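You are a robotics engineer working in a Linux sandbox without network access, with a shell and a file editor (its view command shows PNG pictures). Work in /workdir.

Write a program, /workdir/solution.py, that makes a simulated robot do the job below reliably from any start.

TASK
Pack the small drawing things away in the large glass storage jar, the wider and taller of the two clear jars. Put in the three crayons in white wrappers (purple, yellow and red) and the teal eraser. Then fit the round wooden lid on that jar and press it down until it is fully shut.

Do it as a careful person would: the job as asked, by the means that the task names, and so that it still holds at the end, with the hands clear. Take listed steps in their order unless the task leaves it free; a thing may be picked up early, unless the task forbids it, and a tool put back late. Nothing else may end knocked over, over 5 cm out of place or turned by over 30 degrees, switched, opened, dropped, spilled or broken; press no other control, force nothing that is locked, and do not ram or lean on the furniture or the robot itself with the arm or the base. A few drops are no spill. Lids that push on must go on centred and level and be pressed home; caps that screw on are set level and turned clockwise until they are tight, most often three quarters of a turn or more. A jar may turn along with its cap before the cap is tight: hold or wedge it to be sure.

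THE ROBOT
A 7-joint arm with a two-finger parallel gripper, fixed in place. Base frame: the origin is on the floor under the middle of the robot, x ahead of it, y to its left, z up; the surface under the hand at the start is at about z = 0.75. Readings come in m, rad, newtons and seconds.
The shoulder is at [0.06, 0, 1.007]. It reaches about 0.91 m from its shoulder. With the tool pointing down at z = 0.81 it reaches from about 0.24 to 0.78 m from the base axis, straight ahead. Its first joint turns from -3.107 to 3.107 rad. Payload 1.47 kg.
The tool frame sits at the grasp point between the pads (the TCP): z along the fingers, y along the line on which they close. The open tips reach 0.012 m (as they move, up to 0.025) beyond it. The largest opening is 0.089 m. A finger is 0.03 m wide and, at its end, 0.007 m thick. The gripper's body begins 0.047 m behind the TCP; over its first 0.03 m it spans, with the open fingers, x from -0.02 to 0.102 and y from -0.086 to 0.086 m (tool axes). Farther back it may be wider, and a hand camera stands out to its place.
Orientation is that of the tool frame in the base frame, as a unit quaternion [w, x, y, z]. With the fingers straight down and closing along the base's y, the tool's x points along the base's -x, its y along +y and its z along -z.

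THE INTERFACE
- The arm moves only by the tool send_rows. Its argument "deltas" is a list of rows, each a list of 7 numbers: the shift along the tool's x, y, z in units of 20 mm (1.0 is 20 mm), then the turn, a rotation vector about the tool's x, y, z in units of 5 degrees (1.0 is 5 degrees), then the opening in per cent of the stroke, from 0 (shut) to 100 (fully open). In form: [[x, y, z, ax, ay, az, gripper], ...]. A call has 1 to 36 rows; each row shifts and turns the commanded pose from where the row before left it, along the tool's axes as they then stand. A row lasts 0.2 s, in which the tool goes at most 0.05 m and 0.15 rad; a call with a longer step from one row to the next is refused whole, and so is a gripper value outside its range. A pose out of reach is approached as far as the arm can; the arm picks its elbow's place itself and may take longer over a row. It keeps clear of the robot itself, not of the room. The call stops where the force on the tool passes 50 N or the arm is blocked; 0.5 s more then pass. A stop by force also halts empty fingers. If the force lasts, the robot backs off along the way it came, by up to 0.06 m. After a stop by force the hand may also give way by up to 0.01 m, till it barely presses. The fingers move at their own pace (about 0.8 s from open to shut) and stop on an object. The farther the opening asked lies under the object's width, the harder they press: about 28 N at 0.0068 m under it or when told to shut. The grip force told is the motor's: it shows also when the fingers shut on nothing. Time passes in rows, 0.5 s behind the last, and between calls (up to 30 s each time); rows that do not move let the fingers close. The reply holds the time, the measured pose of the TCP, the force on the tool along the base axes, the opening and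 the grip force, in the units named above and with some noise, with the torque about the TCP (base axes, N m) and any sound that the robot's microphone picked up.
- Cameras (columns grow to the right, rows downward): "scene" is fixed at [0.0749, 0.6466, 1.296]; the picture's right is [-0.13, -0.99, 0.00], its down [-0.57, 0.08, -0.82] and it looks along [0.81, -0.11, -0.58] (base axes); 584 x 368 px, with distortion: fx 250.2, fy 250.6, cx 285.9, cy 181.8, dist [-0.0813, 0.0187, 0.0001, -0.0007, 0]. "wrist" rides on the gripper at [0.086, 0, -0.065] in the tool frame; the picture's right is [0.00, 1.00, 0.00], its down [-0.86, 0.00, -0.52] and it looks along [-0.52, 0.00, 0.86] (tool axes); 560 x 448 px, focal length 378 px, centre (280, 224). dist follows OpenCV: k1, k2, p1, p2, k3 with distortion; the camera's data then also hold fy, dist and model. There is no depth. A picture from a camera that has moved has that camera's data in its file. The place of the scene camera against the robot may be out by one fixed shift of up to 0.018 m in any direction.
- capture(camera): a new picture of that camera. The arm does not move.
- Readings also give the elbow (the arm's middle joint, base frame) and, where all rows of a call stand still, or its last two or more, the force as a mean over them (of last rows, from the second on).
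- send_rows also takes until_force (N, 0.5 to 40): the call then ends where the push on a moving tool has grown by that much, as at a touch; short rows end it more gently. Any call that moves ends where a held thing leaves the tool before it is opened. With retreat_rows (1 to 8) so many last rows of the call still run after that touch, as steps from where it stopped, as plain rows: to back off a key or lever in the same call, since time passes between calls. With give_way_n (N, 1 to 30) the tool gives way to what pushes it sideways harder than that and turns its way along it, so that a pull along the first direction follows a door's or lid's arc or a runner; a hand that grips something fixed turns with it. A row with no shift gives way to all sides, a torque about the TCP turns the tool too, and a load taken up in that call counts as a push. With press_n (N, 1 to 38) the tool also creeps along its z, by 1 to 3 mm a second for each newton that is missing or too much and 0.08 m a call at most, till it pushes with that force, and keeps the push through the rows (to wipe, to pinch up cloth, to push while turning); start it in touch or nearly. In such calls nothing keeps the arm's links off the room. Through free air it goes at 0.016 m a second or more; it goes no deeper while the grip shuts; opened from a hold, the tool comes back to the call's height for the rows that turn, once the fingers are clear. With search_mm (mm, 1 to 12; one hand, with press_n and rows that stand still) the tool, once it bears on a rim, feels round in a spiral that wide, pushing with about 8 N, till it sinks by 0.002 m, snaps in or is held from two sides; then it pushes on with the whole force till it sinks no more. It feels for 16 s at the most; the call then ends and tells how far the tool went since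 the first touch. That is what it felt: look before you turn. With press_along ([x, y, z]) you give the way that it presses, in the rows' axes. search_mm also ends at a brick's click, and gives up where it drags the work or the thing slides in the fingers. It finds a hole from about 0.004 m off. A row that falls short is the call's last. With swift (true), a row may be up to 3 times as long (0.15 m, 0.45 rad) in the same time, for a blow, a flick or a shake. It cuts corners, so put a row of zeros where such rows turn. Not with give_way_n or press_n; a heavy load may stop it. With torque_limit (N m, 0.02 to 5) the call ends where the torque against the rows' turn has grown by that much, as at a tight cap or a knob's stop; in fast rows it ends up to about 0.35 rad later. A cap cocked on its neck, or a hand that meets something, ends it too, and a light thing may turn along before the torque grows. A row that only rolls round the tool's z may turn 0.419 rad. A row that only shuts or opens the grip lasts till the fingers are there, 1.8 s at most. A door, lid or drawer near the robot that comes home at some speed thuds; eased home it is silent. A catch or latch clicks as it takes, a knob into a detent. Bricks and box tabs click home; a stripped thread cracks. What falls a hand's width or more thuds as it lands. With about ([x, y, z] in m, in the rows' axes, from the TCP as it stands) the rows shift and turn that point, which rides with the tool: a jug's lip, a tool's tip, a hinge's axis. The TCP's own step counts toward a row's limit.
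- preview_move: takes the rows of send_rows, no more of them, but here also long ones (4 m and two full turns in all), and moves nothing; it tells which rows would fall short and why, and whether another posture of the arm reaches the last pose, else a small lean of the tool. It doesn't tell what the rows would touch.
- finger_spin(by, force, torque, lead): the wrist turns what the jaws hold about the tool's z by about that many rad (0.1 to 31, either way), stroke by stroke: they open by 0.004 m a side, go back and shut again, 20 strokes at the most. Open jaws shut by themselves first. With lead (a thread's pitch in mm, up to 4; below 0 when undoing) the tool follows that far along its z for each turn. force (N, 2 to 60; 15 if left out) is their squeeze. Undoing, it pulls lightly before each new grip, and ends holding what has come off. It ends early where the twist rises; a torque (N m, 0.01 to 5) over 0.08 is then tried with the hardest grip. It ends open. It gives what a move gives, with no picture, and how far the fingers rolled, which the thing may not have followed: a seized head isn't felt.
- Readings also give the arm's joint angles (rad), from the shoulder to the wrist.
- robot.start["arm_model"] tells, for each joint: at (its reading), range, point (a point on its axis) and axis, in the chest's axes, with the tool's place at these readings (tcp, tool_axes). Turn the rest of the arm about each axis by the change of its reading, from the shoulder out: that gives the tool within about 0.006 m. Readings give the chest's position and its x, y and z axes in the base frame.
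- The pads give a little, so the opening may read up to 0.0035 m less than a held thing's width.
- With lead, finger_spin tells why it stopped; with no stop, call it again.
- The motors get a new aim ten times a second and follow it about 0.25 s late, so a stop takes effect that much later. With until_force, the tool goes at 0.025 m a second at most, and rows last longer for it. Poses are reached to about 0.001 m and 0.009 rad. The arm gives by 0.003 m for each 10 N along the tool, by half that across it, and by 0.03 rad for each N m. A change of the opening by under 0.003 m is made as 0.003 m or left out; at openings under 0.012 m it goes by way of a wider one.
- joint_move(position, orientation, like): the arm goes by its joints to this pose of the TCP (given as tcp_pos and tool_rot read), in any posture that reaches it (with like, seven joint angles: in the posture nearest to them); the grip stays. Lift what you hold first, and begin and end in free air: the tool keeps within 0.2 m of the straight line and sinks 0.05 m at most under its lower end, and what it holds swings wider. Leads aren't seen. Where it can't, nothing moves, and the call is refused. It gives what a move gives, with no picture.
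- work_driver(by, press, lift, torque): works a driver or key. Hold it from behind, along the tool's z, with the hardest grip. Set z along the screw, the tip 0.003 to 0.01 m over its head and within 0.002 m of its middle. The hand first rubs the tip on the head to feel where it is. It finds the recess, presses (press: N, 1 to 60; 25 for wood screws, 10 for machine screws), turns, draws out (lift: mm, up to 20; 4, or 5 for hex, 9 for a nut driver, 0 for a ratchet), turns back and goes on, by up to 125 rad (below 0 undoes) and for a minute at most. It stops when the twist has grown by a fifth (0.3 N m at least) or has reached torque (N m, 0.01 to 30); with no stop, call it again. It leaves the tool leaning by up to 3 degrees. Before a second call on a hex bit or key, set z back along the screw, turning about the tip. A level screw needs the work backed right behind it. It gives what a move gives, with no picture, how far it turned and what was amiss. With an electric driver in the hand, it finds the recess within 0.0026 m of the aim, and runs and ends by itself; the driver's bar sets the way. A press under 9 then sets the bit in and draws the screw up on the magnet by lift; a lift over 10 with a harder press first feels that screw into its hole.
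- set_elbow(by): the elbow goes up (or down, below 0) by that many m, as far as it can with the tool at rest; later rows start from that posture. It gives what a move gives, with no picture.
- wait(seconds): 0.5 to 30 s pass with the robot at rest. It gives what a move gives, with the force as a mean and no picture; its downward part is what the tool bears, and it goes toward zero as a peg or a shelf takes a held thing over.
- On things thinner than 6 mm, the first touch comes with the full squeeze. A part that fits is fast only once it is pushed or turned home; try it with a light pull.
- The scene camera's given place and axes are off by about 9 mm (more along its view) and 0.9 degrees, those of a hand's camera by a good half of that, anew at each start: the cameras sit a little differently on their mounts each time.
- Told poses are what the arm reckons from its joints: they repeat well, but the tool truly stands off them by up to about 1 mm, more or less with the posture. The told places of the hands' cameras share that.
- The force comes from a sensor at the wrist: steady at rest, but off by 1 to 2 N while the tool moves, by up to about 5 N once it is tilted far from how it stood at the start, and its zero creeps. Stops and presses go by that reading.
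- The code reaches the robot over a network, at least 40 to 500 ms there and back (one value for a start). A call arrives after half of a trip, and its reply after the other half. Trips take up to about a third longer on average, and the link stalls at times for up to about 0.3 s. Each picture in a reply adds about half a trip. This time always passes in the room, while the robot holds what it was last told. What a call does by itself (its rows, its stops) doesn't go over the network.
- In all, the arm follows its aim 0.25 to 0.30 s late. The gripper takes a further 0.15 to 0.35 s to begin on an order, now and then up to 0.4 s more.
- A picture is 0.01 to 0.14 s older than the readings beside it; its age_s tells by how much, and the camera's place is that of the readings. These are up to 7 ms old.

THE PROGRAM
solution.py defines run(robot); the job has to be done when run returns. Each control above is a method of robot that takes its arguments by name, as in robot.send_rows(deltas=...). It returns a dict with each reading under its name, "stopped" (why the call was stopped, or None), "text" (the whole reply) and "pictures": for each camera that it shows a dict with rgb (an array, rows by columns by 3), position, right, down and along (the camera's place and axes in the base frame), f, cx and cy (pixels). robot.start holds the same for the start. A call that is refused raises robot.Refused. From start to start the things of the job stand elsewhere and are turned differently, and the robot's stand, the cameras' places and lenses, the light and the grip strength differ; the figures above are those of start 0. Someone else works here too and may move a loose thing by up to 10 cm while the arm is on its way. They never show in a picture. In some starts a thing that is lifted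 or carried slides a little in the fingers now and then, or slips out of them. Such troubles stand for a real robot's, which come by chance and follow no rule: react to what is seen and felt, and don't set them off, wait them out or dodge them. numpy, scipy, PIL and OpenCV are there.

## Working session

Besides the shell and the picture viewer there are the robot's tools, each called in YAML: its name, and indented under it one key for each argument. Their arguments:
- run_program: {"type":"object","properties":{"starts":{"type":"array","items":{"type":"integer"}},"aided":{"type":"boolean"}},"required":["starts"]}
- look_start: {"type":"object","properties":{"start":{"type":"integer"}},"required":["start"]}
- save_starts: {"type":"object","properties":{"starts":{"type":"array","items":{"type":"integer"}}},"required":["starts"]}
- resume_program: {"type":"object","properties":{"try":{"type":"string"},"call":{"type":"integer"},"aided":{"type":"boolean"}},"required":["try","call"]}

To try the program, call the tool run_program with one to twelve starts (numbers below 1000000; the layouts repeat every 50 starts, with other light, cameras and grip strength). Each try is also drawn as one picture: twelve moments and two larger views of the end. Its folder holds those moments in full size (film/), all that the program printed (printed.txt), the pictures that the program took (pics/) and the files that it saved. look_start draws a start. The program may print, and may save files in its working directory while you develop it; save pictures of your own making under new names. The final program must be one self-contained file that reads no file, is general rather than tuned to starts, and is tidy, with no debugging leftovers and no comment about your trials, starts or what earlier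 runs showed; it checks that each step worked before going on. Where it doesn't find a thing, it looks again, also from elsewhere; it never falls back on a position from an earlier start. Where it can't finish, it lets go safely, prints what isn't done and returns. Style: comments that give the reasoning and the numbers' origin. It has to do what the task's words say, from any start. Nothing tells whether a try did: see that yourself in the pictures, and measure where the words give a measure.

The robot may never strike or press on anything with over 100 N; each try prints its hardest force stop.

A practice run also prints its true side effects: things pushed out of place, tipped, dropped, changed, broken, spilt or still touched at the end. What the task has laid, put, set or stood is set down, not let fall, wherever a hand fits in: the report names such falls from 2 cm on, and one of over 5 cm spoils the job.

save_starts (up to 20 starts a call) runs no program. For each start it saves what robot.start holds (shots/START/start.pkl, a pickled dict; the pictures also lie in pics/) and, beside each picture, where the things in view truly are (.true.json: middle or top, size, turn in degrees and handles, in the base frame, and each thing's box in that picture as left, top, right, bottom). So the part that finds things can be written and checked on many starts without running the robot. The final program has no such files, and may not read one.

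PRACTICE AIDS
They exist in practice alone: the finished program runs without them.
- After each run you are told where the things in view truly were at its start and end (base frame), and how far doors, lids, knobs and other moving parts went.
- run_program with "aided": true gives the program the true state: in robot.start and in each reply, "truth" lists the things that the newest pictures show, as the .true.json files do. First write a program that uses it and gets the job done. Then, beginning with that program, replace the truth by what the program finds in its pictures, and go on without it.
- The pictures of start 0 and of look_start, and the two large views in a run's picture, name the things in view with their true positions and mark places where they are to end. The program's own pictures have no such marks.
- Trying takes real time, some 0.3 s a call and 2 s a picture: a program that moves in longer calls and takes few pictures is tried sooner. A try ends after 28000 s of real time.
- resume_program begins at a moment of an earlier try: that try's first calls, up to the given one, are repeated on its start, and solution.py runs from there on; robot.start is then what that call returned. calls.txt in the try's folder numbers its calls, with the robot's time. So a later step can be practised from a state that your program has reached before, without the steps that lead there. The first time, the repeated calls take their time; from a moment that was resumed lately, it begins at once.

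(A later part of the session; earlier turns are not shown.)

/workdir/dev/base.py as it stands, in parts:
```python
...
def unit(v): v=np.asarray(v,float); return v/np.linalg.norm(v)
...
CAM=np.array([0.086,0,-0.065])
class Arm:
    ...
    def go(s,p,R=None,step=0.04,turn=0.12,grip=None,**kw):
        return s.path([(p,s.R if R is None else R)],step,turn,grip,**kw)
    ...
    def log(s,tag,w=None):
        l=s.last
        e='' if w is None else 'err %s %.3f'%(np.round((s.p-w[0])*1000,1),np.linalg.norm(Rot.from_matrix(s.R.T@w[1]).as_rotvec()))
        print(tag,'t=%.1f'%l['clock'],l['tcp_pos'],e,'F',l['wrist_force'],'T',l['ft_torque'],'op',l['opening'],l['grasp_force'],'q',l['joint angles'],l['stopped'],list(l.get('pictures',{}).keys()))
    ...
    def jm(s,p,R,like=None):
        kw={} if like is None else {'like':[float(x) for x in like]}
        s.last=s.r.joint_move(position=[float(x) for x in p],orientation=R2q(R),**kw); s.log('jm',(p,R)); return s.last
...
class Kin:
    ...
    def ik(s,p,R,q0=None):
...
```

View /workdir/v/a.png

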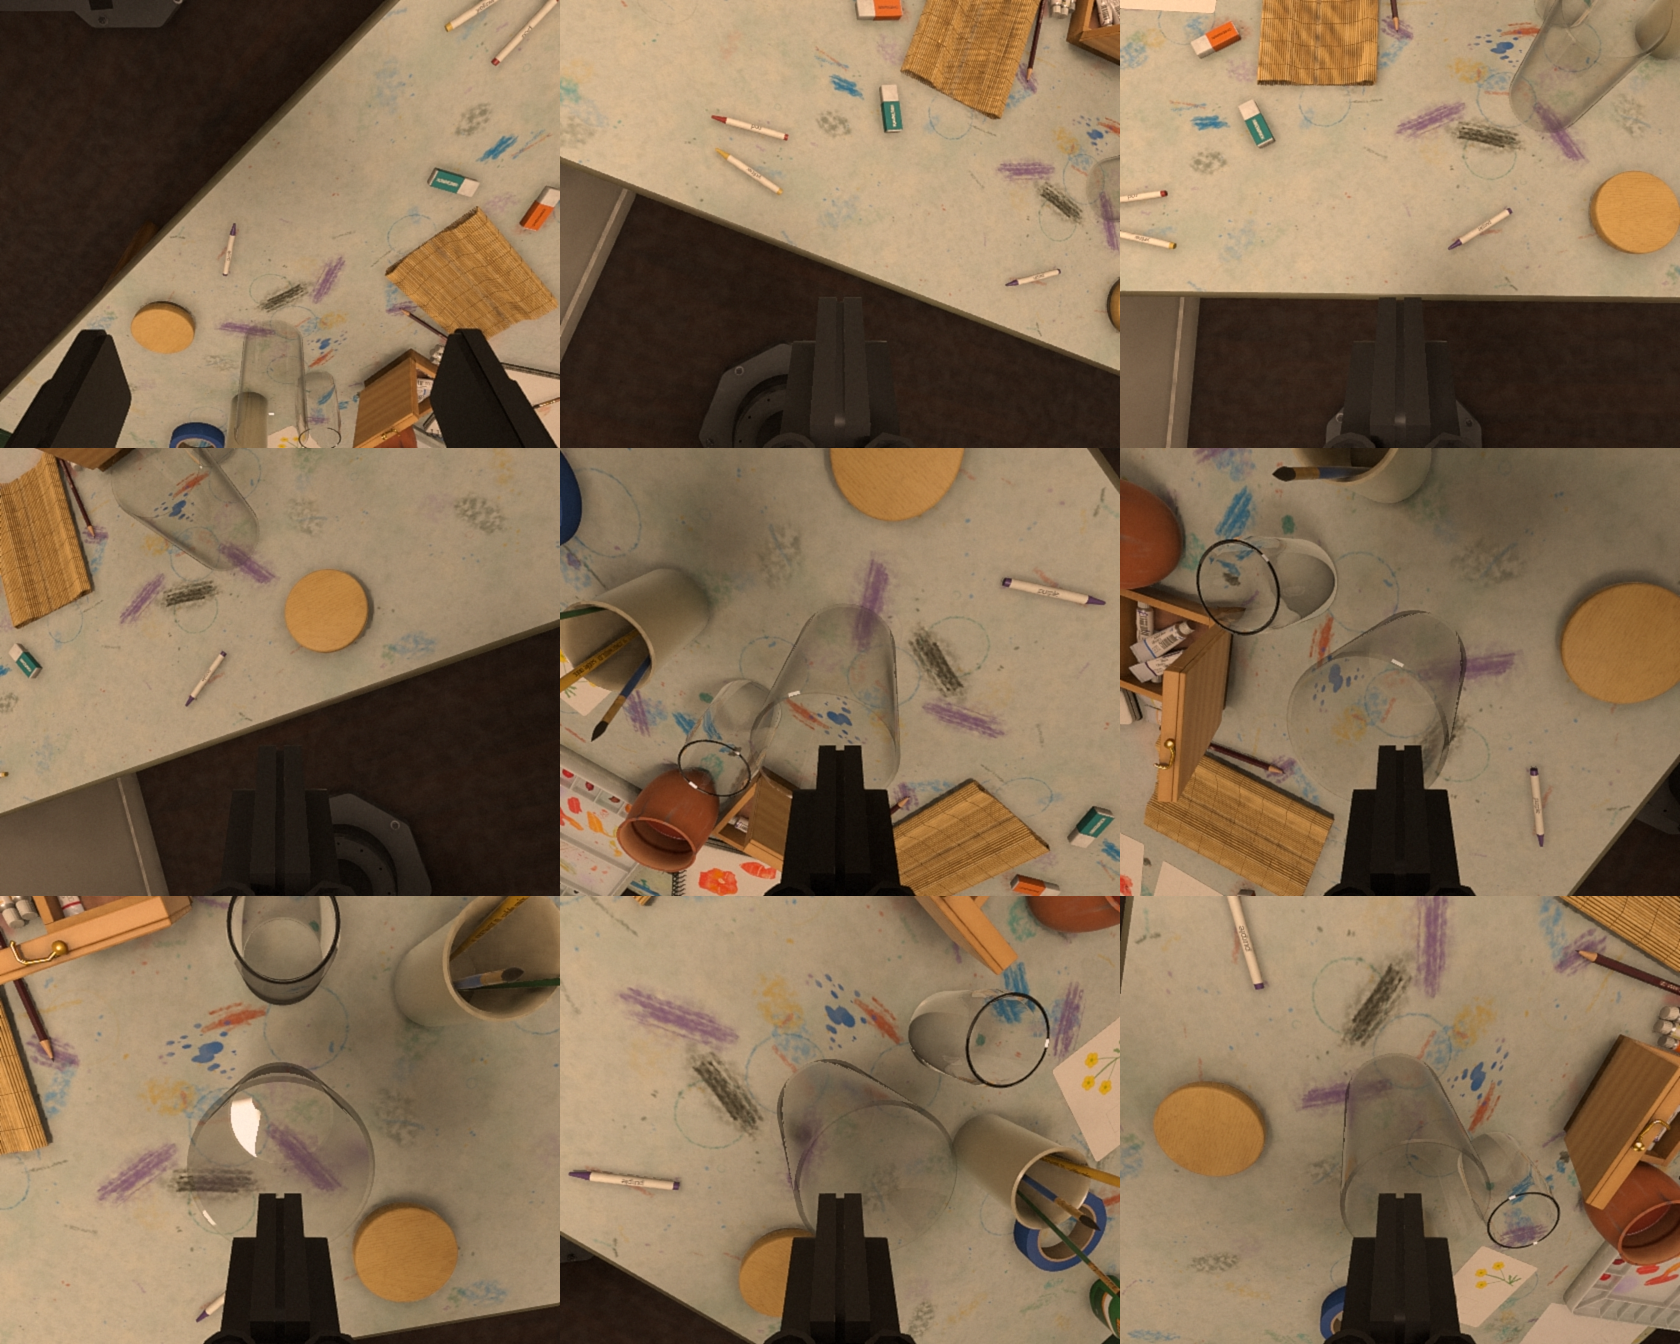

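```bash
cd /workdir && ls && ls dev runs && cat dev/base.py && cat dev/e5.py
```

```text
dev
pics
runs
shots
solution.py
start0
v
dev:
base.py
e1.py
e2.py
e3.py
e4.py
e5.py
gv.py
lay.py
mont.py

runs:
003_start6
004_start6
005_start6
006_start6
007_start6
008_start6
009_start6
011_start23
import numpy as np, cv2, pickle
from scipy.spatial.transform import Rotation as Rot
TABLE=0.75
def q2R(q): return Rot.from_quat([q[1],q[2],q[3],q[0]]).as_matrix()
def R2q(R):
    q=Rot.from_matrix(R).as_quat(); return [float(q[3]),float(q[0]),float(q[1]),float(q[2])]
def unit(v): v=np.asarray(v,float); return v/np.linalg.norm(v)
def rotv(v): return Rot.from_rotvec(np.asarray(v,float)).as_matrix()
def down(yaw,pitch=0.0):
    """yaw: heading of the tool's -x (camera looks that way); pitch>0 swings the fingers forward toward heading"""
    R=rotv([0,0,yaw])@np.diag([-1.,1,-1])
    return R@rotv([0,-pitch,0])
CAM=np.array([0.086,0,-0.065])
class Arm:
    def __init__(s,robot):
        s.r=robot; s.last=robot.start; s.grip=100.; s.n=0
    @property
    def p(s): return np.array(s.last['tcp_pos'],float)
    @property
    def R(s): return q2R(s.last['tool_rot'])
    def rows(s,way,step=0.04,turn=0.12,grip=None):
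        p,R=s.p,s.R; out=[]
        g=s.grip if grip is None else grip
        for p1,R1 in way:
            p1=np.asarray(p1,float)
            rv=Rot.from_matrix(R.T@R1).as_rotvec()
            n=max(1,int(np.ceil(max(np.linalg.norm(p1-p)/step,np.linalg.norm(rv)/turn))))
            for i in range(n):
                Ri=R@rotv(rv*i/n)
                d=Ri.T@((p1-p)/n)
                out.append([*(d/0.02),*(np.degrees(rv/n)/5),g])
            p,R=p1,R1
        return [[float(x) for x in r] for r in out]
    def go(s,p,R=None,step=0.04,turn=0.12,grip=None,**kw):
        return s.path([(p,s.R if R is None else R)],step,turn,grip,**kw)
    def path(s,way,step=0.04,turn=0.12,grip=None,**kw):
        rows=s.rows(way,step,turn,grip)
        if grip is not None: s.grip=grip
        for i in range(0,len(rows),36):
            s.last=s.r.send_rows(deltas=rows[i:i+36],**kw)
            if s.last['stopped']: break
        s.log('go',way[-1])
        return s.last
    def log(s,tag,w=None):
        l=s.last
        e='' if w is None else 'err %s %.3f'%(np.round((s.p-w[0])*1000,1),np.linalg.norm(Rot.from_matrix(s.R.T@w[1]).as_rotvec()))
        print(tag,'t=%.1f'%l['clock'],l['tcp_pos'],e,'F',l['wrist_force'],'T',l['ft_torque'],'op',l['opening'],l['grasp_force'],'q',l['joint angles'],l['stopped'],list(l.get('pictures',{}).keys()))
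    def jaw(s,g,n=1):
        s.grip=g; s.last=s.r.send_rows(deltas=[[0,0,0,0,0,0,float(g)]]*n); s.log('jaw'); return s.last
    def jm(s,p,R,like=None):
        kw={} if like is None else {'like':[float(x) for x in like]}
        s.last=s.r.joint_move(position=[float(x) for x in p],orientation=R2q(R),**kw); s.log('jm',(p,R)); return s.last
    def cap(s,cam='wrist'):
        r=s.r.capture(camera=cam)
        return r['pictures'][cam]
class Kin:
    def __init__(s,start):
        m=start['arm_model']; s.at=np.array(m['at']); s.rng=np.array(m['range'])
        s.pt=np.array(m['point'])+start['chest position']; s.ax=np.array([unit(a) for a in m['axis']])
        s.tcp=np.array(m['tcp'])+start['chest position']; s.R0=np.array(m['tool_axes']).T
    def fk(s,q):
        R=np.eye(3); t=np.zeros(3); P=[];A=[]
        for i in range(7):
            P.append(R@s.pt[i]+t); A.append(R@s.ax[i])
            Ri=rotv(s.ax[i]*(q[i]-s.at[i]))
            t=t+R@(s.pt[i]-Ri@s.pt[i]); R=R@Ri
        return R@s.tcp+t,R@s.R0,np.array(P),np.array(A)
    def ik(s,p,R,q0=None):
        az=np.arctan2(p[1],p[0]-0.06)
        if q0 is None:
            yaw=np.arctan2(-R[1,0],-R[0,0])
            q0=np.array([az,0.3,0,1.7,0,1.3,(az-yaw+np.pi+np.pi)%(2*np.pi)-np.pi])
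        q=np.array(q0,float)
        for it in range(100):
            p1,R1,P,A=s.fk(q)
            e=np.r_[p-p1,Rot.from_matrix(R@R1.T).as_rotvec()*0.3]
            if np.linalg.norm(e)<2e-4: return q
            J=np.vstack([np.cross(A,p1-P).T,A.T*0.3])
            dq=J.T@np.linalg.solve(J@J.T+1e-4*np.eye(6),e)
            q=np.clip(q+dq*min(1,0.3/np.abs(dq).max()),s.rng[:,0]+0.03,s.rng[:,1]-0.03)
        return None
import json
def wrap(x): return (x+np.pi)%(2*np.pi)-np.pi
CT=np.arctan2(0.5182,0.8552)
def look(cam,target,heading):
    al=unit(np.array(target)-cam); h=np.array([np.cos(heading),np.sin(heading),0])
    dn=unit(h-al*(h@al)); rt=np.cross(dn,al)
    z=al*np.cos(CT)-dn*np.sin(CT); R=np.c_[np.cross(rt,z),rt,z]
    return cam-R@CAM,R
def pol(r,az,z): return np.array([r*np.cos(az),r*np.sin(az),z])
def run(robot):
    a=Arm(robot); k=Kin(robot.start); log=[]; a.log=lambda *x:None
    TT={}
    def cap(tag):
        a.last=robot.send_rows(deltas=[[0]*6+[float(a.grip)]])
        r=robot.capture(camera='wrist'); p=dict(r['pictures']['wrist']); p.update(tag=tag,truth=r['truth'],opening=a.last['opening'],tcp=a.last['tcp_pos'],rot=a.last['tool_rot']); log.append(p)
    p=dict(robot.start['pictures']['wrist']); p.update(tag='start',truth=robot.start['truth'],opening=0.0889,tcp=robot.start['tcp_pos'],rot=robot.start['tool_rot']); log.append(p)
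    a.grip=0; a.jaw(0)
    for i,(az,ta,rc,dy) in enumerate([(78,66,0.56,0),(46,46,0.50,0),(12,26,0.56,0)]):
        az=np.radians(az); ta=np.radians(ta)
        p,R=look(pol(rc,az,1.22),pol(0.57,ta,0.75),ta+np.pi+dy)
        if i==0: a.jm(p,R,k.ik(p,R))
        else: a.go(p,R)
        cap('survey')
    T=[t for l in log for t in l['truth']]
    J=np.array([t for t in T if t['name']=='glass storage jar'][-1]['centre']); J[2]=0.75
    az=np.arctan2(J[1],J[0]-0.06); rr=np.hypot(*J[:2])
    for dy in (-2.2,-1.0,0.0,1.0,2.2):
        hd=az+np.pi+dy; h=pol(1,hd,0)
        for back in (0,0.04,0.08,0.12):
            p,R=look(J-h*0.14-pol(back,az,0)+[0,0,0.36],J+[0,0,0.06],hd)
            q=k.ik(p,R)
            if q is not None and q[3]>0.6: break
        a.jm(p,R,q); cap('jar')
    pickle.dump(log,open('log.pkl','wb'))
```

```bash
cd /workdir && cat dev/e3.py && cat dev/lay.py && cat dev/mont.py
```

```text
def tr(a,n):
    return [ (t['centre'],t.get('yaw'),t.get('tilt')) for t in a.last['truth'] if t['name']==n]
def wrap(x): return (x+np.pi)%(2*np.pi)-np.pi
def run(robot):
    a=Arm(robot); k=Kin(robot.start)
    T=robot.start['truth']
    J=np.array([t for t in T if t['name']=='glass storage jar'][0]['centre']); J[2]=0.75
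    def pickyaw(p,y):
        az=np.arctan2(p[1],p[0]-.06)+np.pi
        return y if abs(wrap(y-az))<np.pi/2 else y+np.pi
    first=True
    for t in [t for t in T if t['name']=='eraser']+[t for t in T if t['name']=='crayon']:
        c=np.array(t['centre']); y=pickyaw(c,np.radians(t['yaw']))
        R=down(y); h=-R[:,0]
        cr=t['name']=='crayon'
        pitch=0
        if cr:
            pitch=-0.6; R=down(y,pitch); c=c+h*0.025
        p=np.r_[c[:2],1.0]
        a.jm(p,R,k.ik(p,R))
        z=0.75+0.002+0.025*np.cos(pitch)+0.015*abs(np.sin(pitch))
        tip=np.r_[c[:2],z]-np.r_[R[:2,2],0]*0.025
        a.go(tip+[0,0,0.03],R,grip=45)
        a.go(tip,R,step=0.005)
        a.cap()
        a.jaw(0 if cr else 15,3)
        a.go(a.p+[0,0,0.25],R)
        a.cap()
        R=down(np.arctan2(J[1],J[0])+np.pi); h=-R[:,0]
        p=J+h*(0.02 if cr else 0)
        a.go(p+[0,0,0.28],R)
        a.cap()
        a.go(p+[0,0,0.164-(0.035 if cr else 0.02)],R,step=0.005,until_force=3)
        a.cap()
        a.jaw(20 if cr else 33,3); print(a.last['text'])
        a.cap()
        print(tr(a,'crayon'),tr(a,'eraser'),tr(a,'glass storage jar'))
        a.go(p+[0,0,0.28],R)
    L=np.array([0.608,0.156,0.75])
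    R=down(np.radians(135-11)); h=-R[:,0]
    a.go(L-h*0.05+[0,0,0.25],R,grip=100)
    a.cap()
    a.path([(L-h*0.05+[0,0,0.06],R),(L-h*0.05+[0,0,0.026],R)],step=0.02)
    a.go(L-h*(0.033)+[0,0,0.026],R,step=0.002)
    a.jaw(96.5,3)
    a.jaw(90,3)
    a.go(a.p+[0,0,0.18],R,step=0.02); print(tr(a,'lid'))
    a.cap()
    off=np.array(tr(a,'lid')[0][0])-a.p; off[2]=0
    a.go(J-off+[0,0,0.205],R,step=0.02); print(tr(a,'lid'))
    a.cap()
    a.go(J-off+[0,0,0.17],R,step=0.002,until_force=3); print(tr(a,'lid'))
    a.cap()
    a.jaw(100,3); print(tr(a,'lid'))
    a.go(a.p-h*0.01+[0,0,0.05],R)
    a.cap()
    a.go(J+[0,0,0.23],R,grip=0)
    a.jaw(0)
    a.go(J+[0,0,0.19],R,step=0.005,until_force=3); print(tr(a,'lid'))
    for f in (5,10,15,20,25,30,35,38):
        a.last=robot.send_rows(deltas=[[0]*7]*5,press_n=f); a.log('press'); print(tr(a,'lid'), a.last['text'].split('\n')[-1], a.last.get('sound'))
    a.go(J+[0,0,0.25],R); print(tr(a,'lid'))
    a.go(J-h*0.12+[0,0,0.2],down(np.radians(135-11),0.4),grip=100)
    a.cap()
exec(open('dev/base.py').read())
import json
def truth(s):
    th={}
    for c in ['scene','wrist']:
        for t in json.load(open(f'shots/{s}/pics/000_{c}.true.json'))['things']:
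            th[(t['name'],tuple(t.get('centre',[0,0,0])))]=t
    return list(th.values())
def seg(t):
    c=np.array(t['centre'][:2]); d=np.array([np.cos(np.radians(t['yaw'])),np.sin(np.radians(t['yaw']))])
    return c+np.linspace(-.5,.5,21)[:,None]*d*t['size'][0]
if __name__=='__main__':
  im=np.full((900,1200,3),255,np.uint8)
  U=np.array([-1,1])/2**.5; V=np.array([1,1])/2**.5
  for s in range(40):
    d=pickle.load(open(f'shots/{s}/start.pkl','rb')); p=d['pictures']['wrist']
    g=cv2.GaussianBlur(p['rgb'],(0,0),1.5)[...,1]
    # table edge distance along V
    vs=np.arange(0.25,0.6,0.002); prof=[]
    for v in vs:
        X=np.c_[np.outer(np.linspace(-0.4,0.5,60),U)+v*V,np.full(60,.75)]-p['position']
        u=p['f']*(X@p['right'])/(X@p['along'])+p['cx']; w=p['f']*(X@p['down'])/(X@p['along'])+p['cy']
        ok=(u>0)&(u<559)&(w>0)&(w<280)
        prof.append(np.median(g[w[ok].astype(int),u[ok].astype(int)]) if ok.sum()>3 else np.nan)
    ed=vs[np.nanargmax(np.diff(prof))]
    T=truth(s); J=np.array([t for t in T if t['name']=='glass storage jar'][0]['centre'][:2])
    it=[t for t in T if t['name'] in('crayon','eraser')]
    dj=[round(np.linalg.norm(seg(t)-J,axis=1).min()-.05,3) for t in it]
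    dc=[round(np.linalg.norm(np.array(t['centre'][:2])-J)-.05,3) for t in it]
    dm=min(np.linalg.norm(seg(a)[:,None]-seg(b)[None],axis=2).min() for i,a in enumerate(it) for b in it[:i])
    print(s,'edge %.3f'%ed,'jar v %.3f u %.3f'%(J@V-ed,J@U),'min end/centre to wall',min(dj),min(dc),'mutual %.3f'%dm,'v',np.round([np.array(t['centre'][:2])@V-ed for t in it],2),'u',np.round([np.array(t['centre'][:2])@U for t in it],2))
import sys,cv2,numpy as np
def mont(files,out,cols,scale=1):
    ims=[cv2.imread(f) if isinstance(f,str) else f for f in files]
    h=max(i.shape[0] for i in ims);w=max(i.shape[1] for i in ims)
    rows=(len(ims)+cols-1)//cols
    M=np.zeros((rows*h,cols*w,3),np.uint8)
    for k,i in enumerate(ims):
        M[k//cols*h:k//cols*h+i.shape[0],k%cols*w:k%cols*w+i.shape[1]]=i
    if scale!=1: M=cv2.resize(M,None,fx=scale,fy=scale,interpolation=cv2.INTER_CUBIC if scale>1 else cv2.INTER_AREA)
    cv2.imwrite(out,M)
if __name__=='__main__':
    mont(sys.argv[4:],sys.argv[1],int(sys.argv[2]),float(sys.argv[3]))
```

```bash
cd /workdir && ls runs/011_start23 runs/011_start23/pics && python3 dev/mont.py v/a.png 3 1 runs/011_start23/pics/*wrist.png && python3 -c "
import pickle
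L=pickle.load(open('runs/011_start23/log.pkl','rb'))
for t in L[2]['truth']: print(t)
print({k:v for k,v in L[2].items() if k not in('rgb','truth')})
"
```

```text
runs/011_start23:
calls.txt
film
film.png
log.pkl
pics
printed.txt
solution.py

runs/011_start23/pics:
000_scene.json
000_scene.png
000_wrist.json
000_wrist.png
005_wrist.json
005_wrist.png
008_wrist.json
008_wrist.png
012_wrist.json
012_wrist.png
016_wrist.json
016_wrist.png
019_wrist.json
019_wrist.png
023_wrist.json
023_wrist.png
026_wrist.json
026_wrist.png
030_wrist.json
030_wrist.png
{'name': 'crayon', 'centre': [0.463, 0.342, 0.754], 'size': [0.092, 0.008, 0.008], 'yaw': 167.0, 'tilt': 0, 'foot_top_z': [0.75, 0.758]}
{'name': 'glass storage jar', 'centre': [0.652, 0.402, 0.832], 'size': [0.1, 0.1, 0.164], 'yaw': -57.0, 'tilt': 0, 'foot_top_z': [0.75, 0.914]}
{'name': 'crayon', 'centre': [0.156, 0.628, 0.754], 'size': [0.092, 0.008, 0.008], 'yaw': 123.0, 'tilt': 0, 'foot_top_z': [0.75, 0.758]}
{'name': 'crayon', 'centre': [0.178, 0.676, 0.754], 'size': [0.092, 0.008, 0.008], 'yaw': 144.0, 'tilt': 0, 'foot_top_z': [0.75, 0.758]}
{'name': 'eraser', 'centre': [0.357, 0.637, 0.756], 'size': [0.062, 0.022, 0.012], 'yaw': 73.0, 'tilt': 0, 'foot_top_z': [0.75, 0.762]}
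{'position': array([0.3458, 0.3591, 1.219 ]), 'right': array([ 0.7165, -0.6975, -0.0014]), 'down': array([-0.6896, -0.708 , -0.1525]), 'along': array([ 0.1054,  0.1102, -0.9883]), 'f': 378.5, 'cx': 280.0, 'cy': 224.0, 'age_s': 0.086, 'tag': 'survey', 'opening': 0.0, 'tcp': [0.3289, 0.3414, 1.1138], 'rot': [-0.134, 0.866, 0.365, 0.314]}
```

View /workdir/v/a.png

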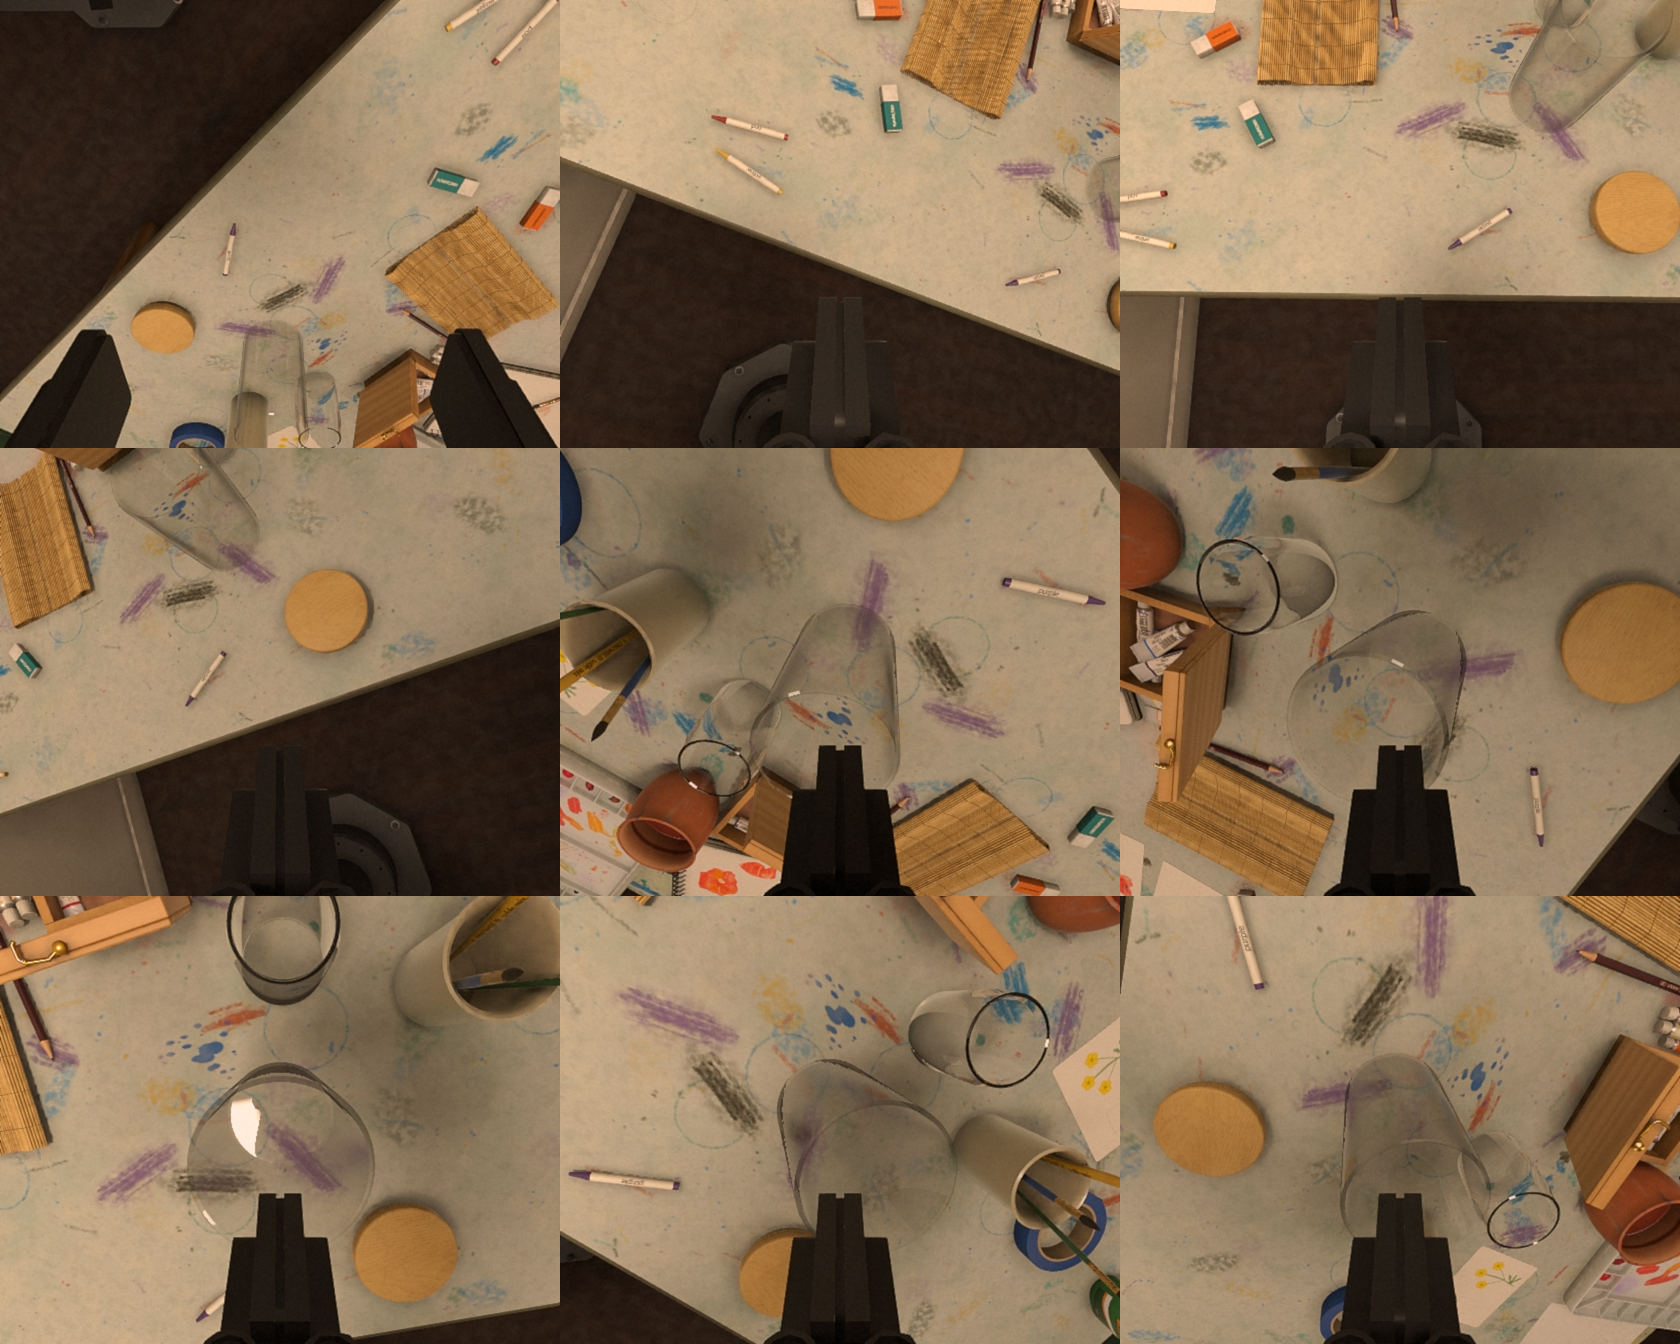

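```bash
cd /workdir && cat > dev/e6.py <<'EOF'
def wrap(x): return (x+np.pi)%(2*np.pi)-np.pi
CT=np.arctan2(0.5182,0.8552)
def look(cam,target,heading):
    al=unit(np.array(target)-cam); h=np.array([np.cos(heading),np.sin(heading),0])
    dn=unit(h-al*(h@al)); rt=np.cross(dn,al)
    z=al*np.cos(CT)-dn*np.sin(CT); R=np.c_[np.cross(rt,z),rt,z]
    return cam-R@CAM,R
def pol(r,az,z=0): return np.array([r*np.cos(az),r*np.sin(az),z])
def run(robot):
    a=Arm(robot); k=Kin(robot.start); log=[]; a.log=lambda *x:None
    def cap(tag):
        a.last=robot.send_rows(deltas=[[0]*6+[float(a.grip)]])
        r=robot.capture(camera='wrist'); p=dict(r['pictures']['wrist']); p.update(tag=tag,truth=r['truth'],opening=a.last['opening'],tcp=a.last['tcp_pos'],rot=a.last['tool_rot']); log.append(p)
    p=dict(robot.start['pictures']['wrist']); p.update(tag='start',truth=robot.start['truth'],opening=0.0889,tcp=robot.start['tcp_pos'],rot=robot.start['tool_rot']); log.append(p)
    for i,(az,ta,rc,dy) in enumerate([(76,66,0.62,0.3),(45,45,0.56,0),(12,24,0.62,-0.3)]):
        az=np.radians(az); ta=np.radians(ta)
        p,R=look(pol(rc,az,1.24),pol(0.64,ta,0.75),ta+np.pi+dy)
        if i==0: a.jm(p,R,k.ik(p,R))
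        else: a.go(p,R)
        cap('survey')
    def find(n): return [t for l in log for t in l['truth'] if t['name']==n]
    J=np.array(find('glass storage jar')[-1]['centre']); J[2]=0.75
    az=np.arctan2(J[1],J[0]-0.06)
    for dy in (-1.7,3.14,1.7,0):
        hd=az+np.pi+dy; h=pol(1,hd,0)
        if dy==3.14: hd=az+np.pi
        for back in (0,0.04,0.08,0.12,0.16):
            p,R=look(J-h*0.16-pol(back,az,0)+[0,0,0.37],J+[0,0,0.07],hd)
            q=k.ik(p,R)
            if q is not None and q[3]>0.6: break
        if q is None: continue
        a.jm(p,R,q); cap('jar')
    seen={}
    for l in log[1:]:
        for t in l['truth']:
            if t['name'] in('crayon','eraser','lid'): seen[(t['name'],round(t['centre'][0],2),round(t['centre'][1],2))]=t
    for t in list(seen.values())[:7]:
        c=np.array(t['centre']); az=np.arctan2(c[1],c[0]-0.06)
        if np.hypot(*c[:2])>0.79: continue
        y=np.radians(t['yaw'])
        if abs(wrap(y-az-np.pi))>np.pi/2: y+=np.pi
        p,R=look(c+[0,0,0.35]-pol(0.05,y),c,y)
        q=k.ik(p,R)
        if q is None: continue
        a.jm(p,R,q); cap('item')
    pickle.dump(log,open('log.pkl','wb'))
EOF
cat dev/base.py dev/e6.py > solution.py
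```

```text
(no output)
```

run_program:
  starts: [0]
  aided: true

```text
start 0: the program ran to its end; ended at 42 s after 36 calls; force stops 0; side effects: none; picture: runs/012_start0/film.png
truly, at the start (base frame, m): crayon middle [0.363, 0.521, 0.754], turned -15.0 degrees; glass storage jar middle [0.695, 0.258, 0.832], turned 48.0 degrees; crayon middle [0.281, 0.588, 0.754], turned 14.0 degrees; crayon middle [0.363, 0.315, 0.754], turned 62.0 degrees; eraser middle [0.473, 0.397, 0.756], turned 29.0 degrees
truly, at the end (base frame, m): crayon middle [0.363, 0.521, 0.754], turned -15.0 degrees; glass storage jar middle [0.695, 0.258, 0.832], turned 48.0 degrees; crayon middle [0.281, 0.588, 0.754], turned 14.0 degrees; crayon middle [0.363, 0.315, 0.754], turned 62.0 degrees; eraser middle [0.473, 0.397, 0.756], turned 29.0 degrees; lid middle [0.608, 0.156, 0.763], turned 135.0 degrees; blue paintbrush middle [0.801, 0.295, 0.852], turned -5.0 degrees; green paintbrush middle [0.83, 0.253, 0.851], turned -126.0 degrees; yellow paintbrush middle [0.851, 0.299, 0.852], turned 115.0 degrees; brush pot middle [0.827, 0.283, 0.805], turned 135.0 degrees; glass jar middle [0.767, 0.407, 0.802], turned 135.0 degrees; wooden paint box lid middle [0.697, 0.506, 0.837], turned to 112.0 degrees (shut 0.0, open 112.0); masking tape middle [0.948, 0.17, 0.762], turned 135.0 degrees
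truly, parts that move: brass hook turns from 0 (shut) to 80 (open) degrees: 80 at the start, 80 to 80 on the way, 80 at the end; water mist bottle trigger turns from 0 (shut) to 20 (open) degrees: -0 at the start, -0 to -0 on the way, -0 at the end; wooden paint box lid turns from 0 (shut) to 112 (open) degrees: 112 at the start, 112 to 112 on the way, 112 at the end; bamboo slats turns from 100 (shut) to 0 (open) degrees: 100.2 at the start, 100.2 to 100.2 on the way, 100.2 at the end; bamboo slats turns from 48 (shut) to 0 (open) degrees: 47.8 at the start, 47.8 to 47.8 on the way, 47.8 at the end; bamboo slats turns from 30 (shut) to 0 (open) degrees: 2.3 at the start, 2.3 to 2.3 on the way, 2.3 at the end; bamboo slats turns from 62 (shut) to 0 (open) degrees: 62.3 at the start, 62.3 to 62.3 on the way, 62.3 at the end; bamboo slats turns from 34 (shut) to 0 (open) degrees: 33.7 at the start, 33.7 to 33.7 on the way, 33.7 at the end
```

```bash
cd /workdir && python3 dev/mont.py v/a.png 4 0.8 runs/012_start0/pics/*wrist.png
```

```text
(no output)
```

View /workdir/v/a.png

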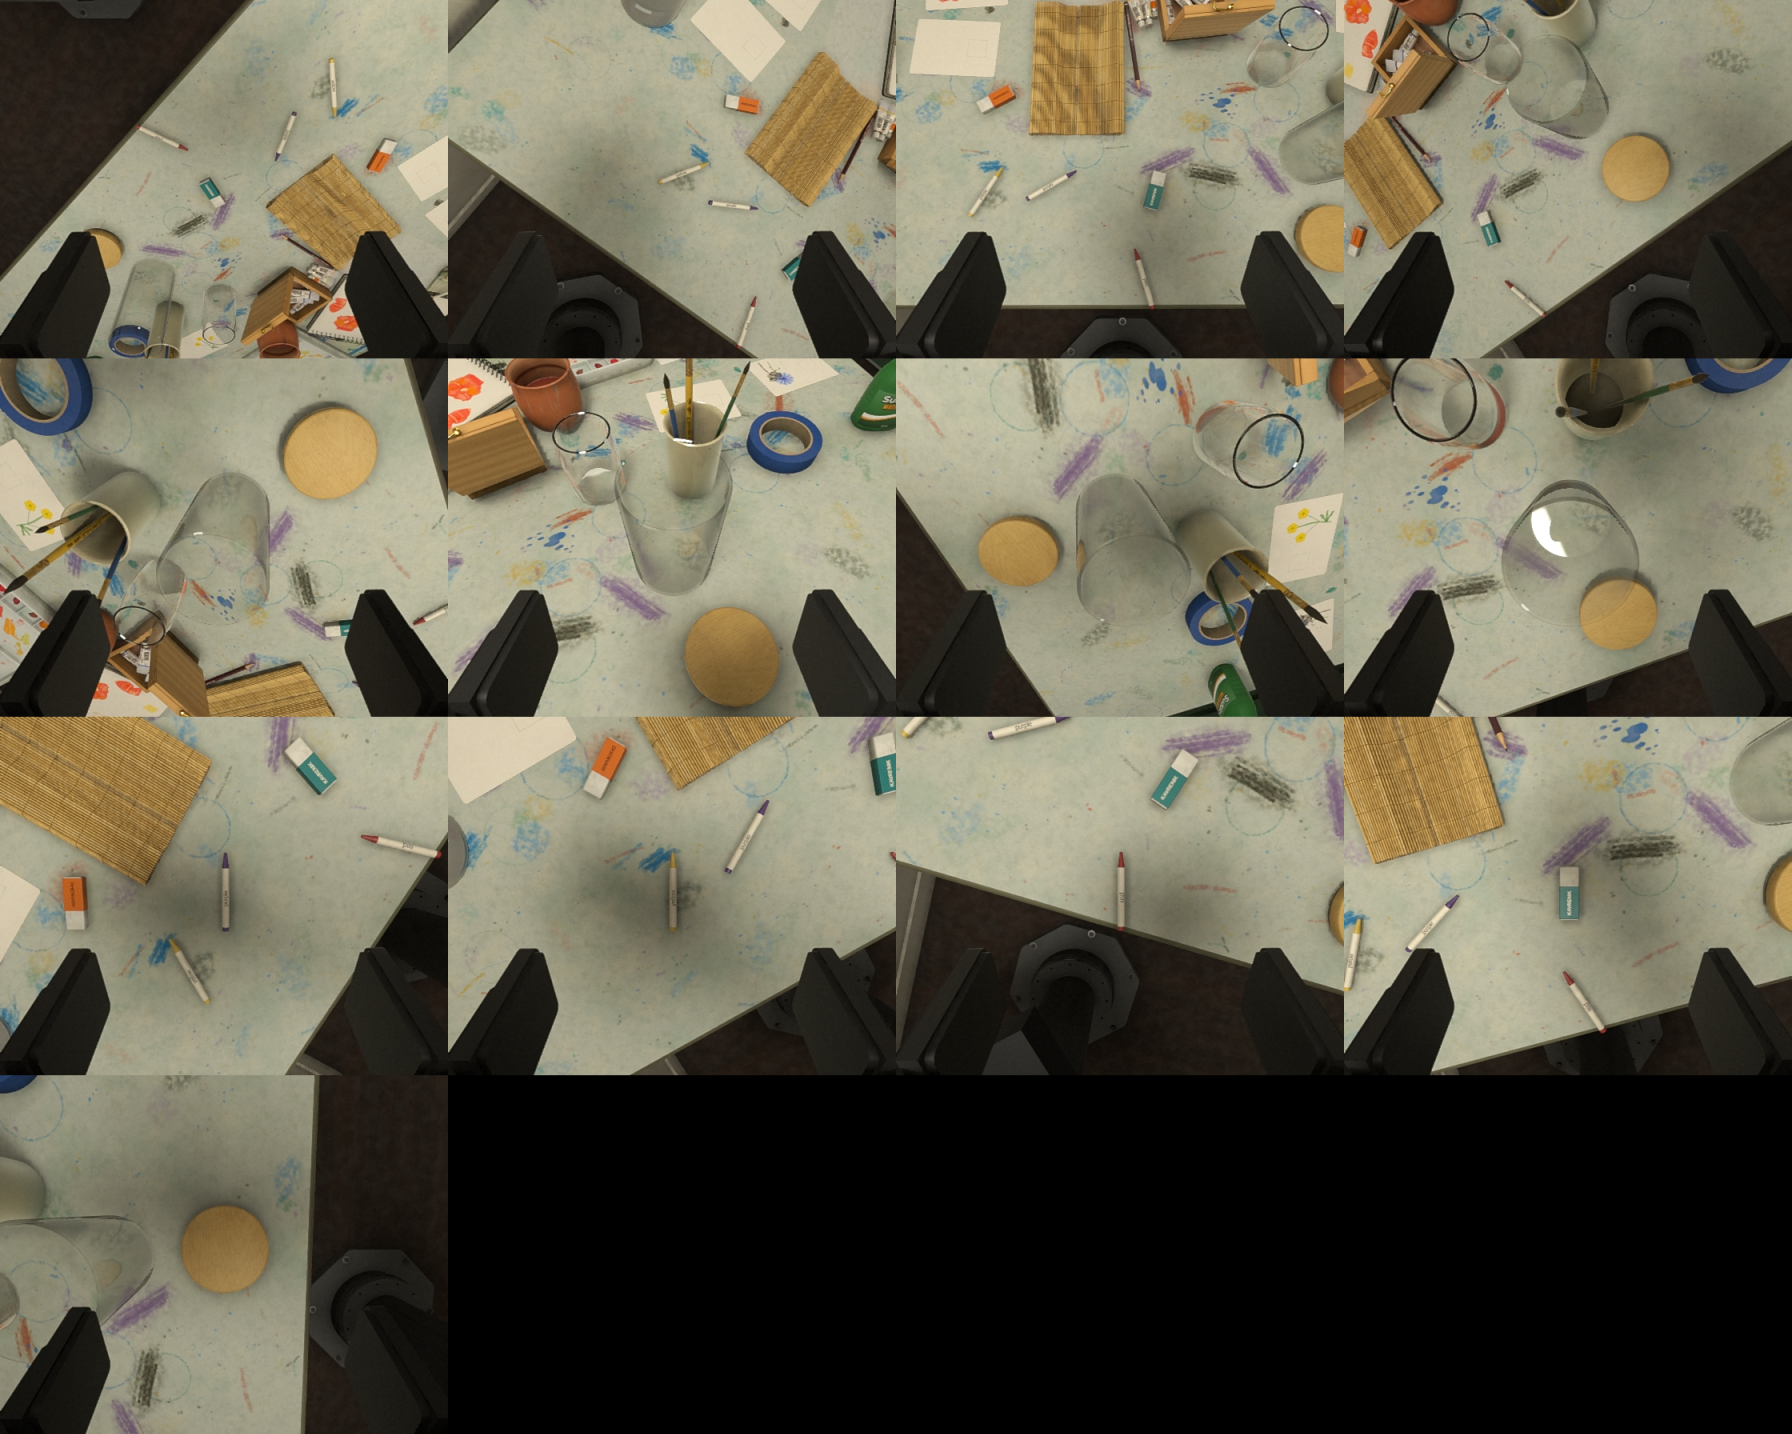

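```bash
cd /workdir && sed -i 's/\[(76,66,0.62,0.3),(45,45,0.56,0),(12,24,0.62,-0.3)\]/[(73,63,0.62,0.3),(42,42,0.56,0),(9,21,0.62,-0.3)]/' dev/e6.py && cat dev/base.py dev/e6.py > solution.py
```

```text
(no output)
```

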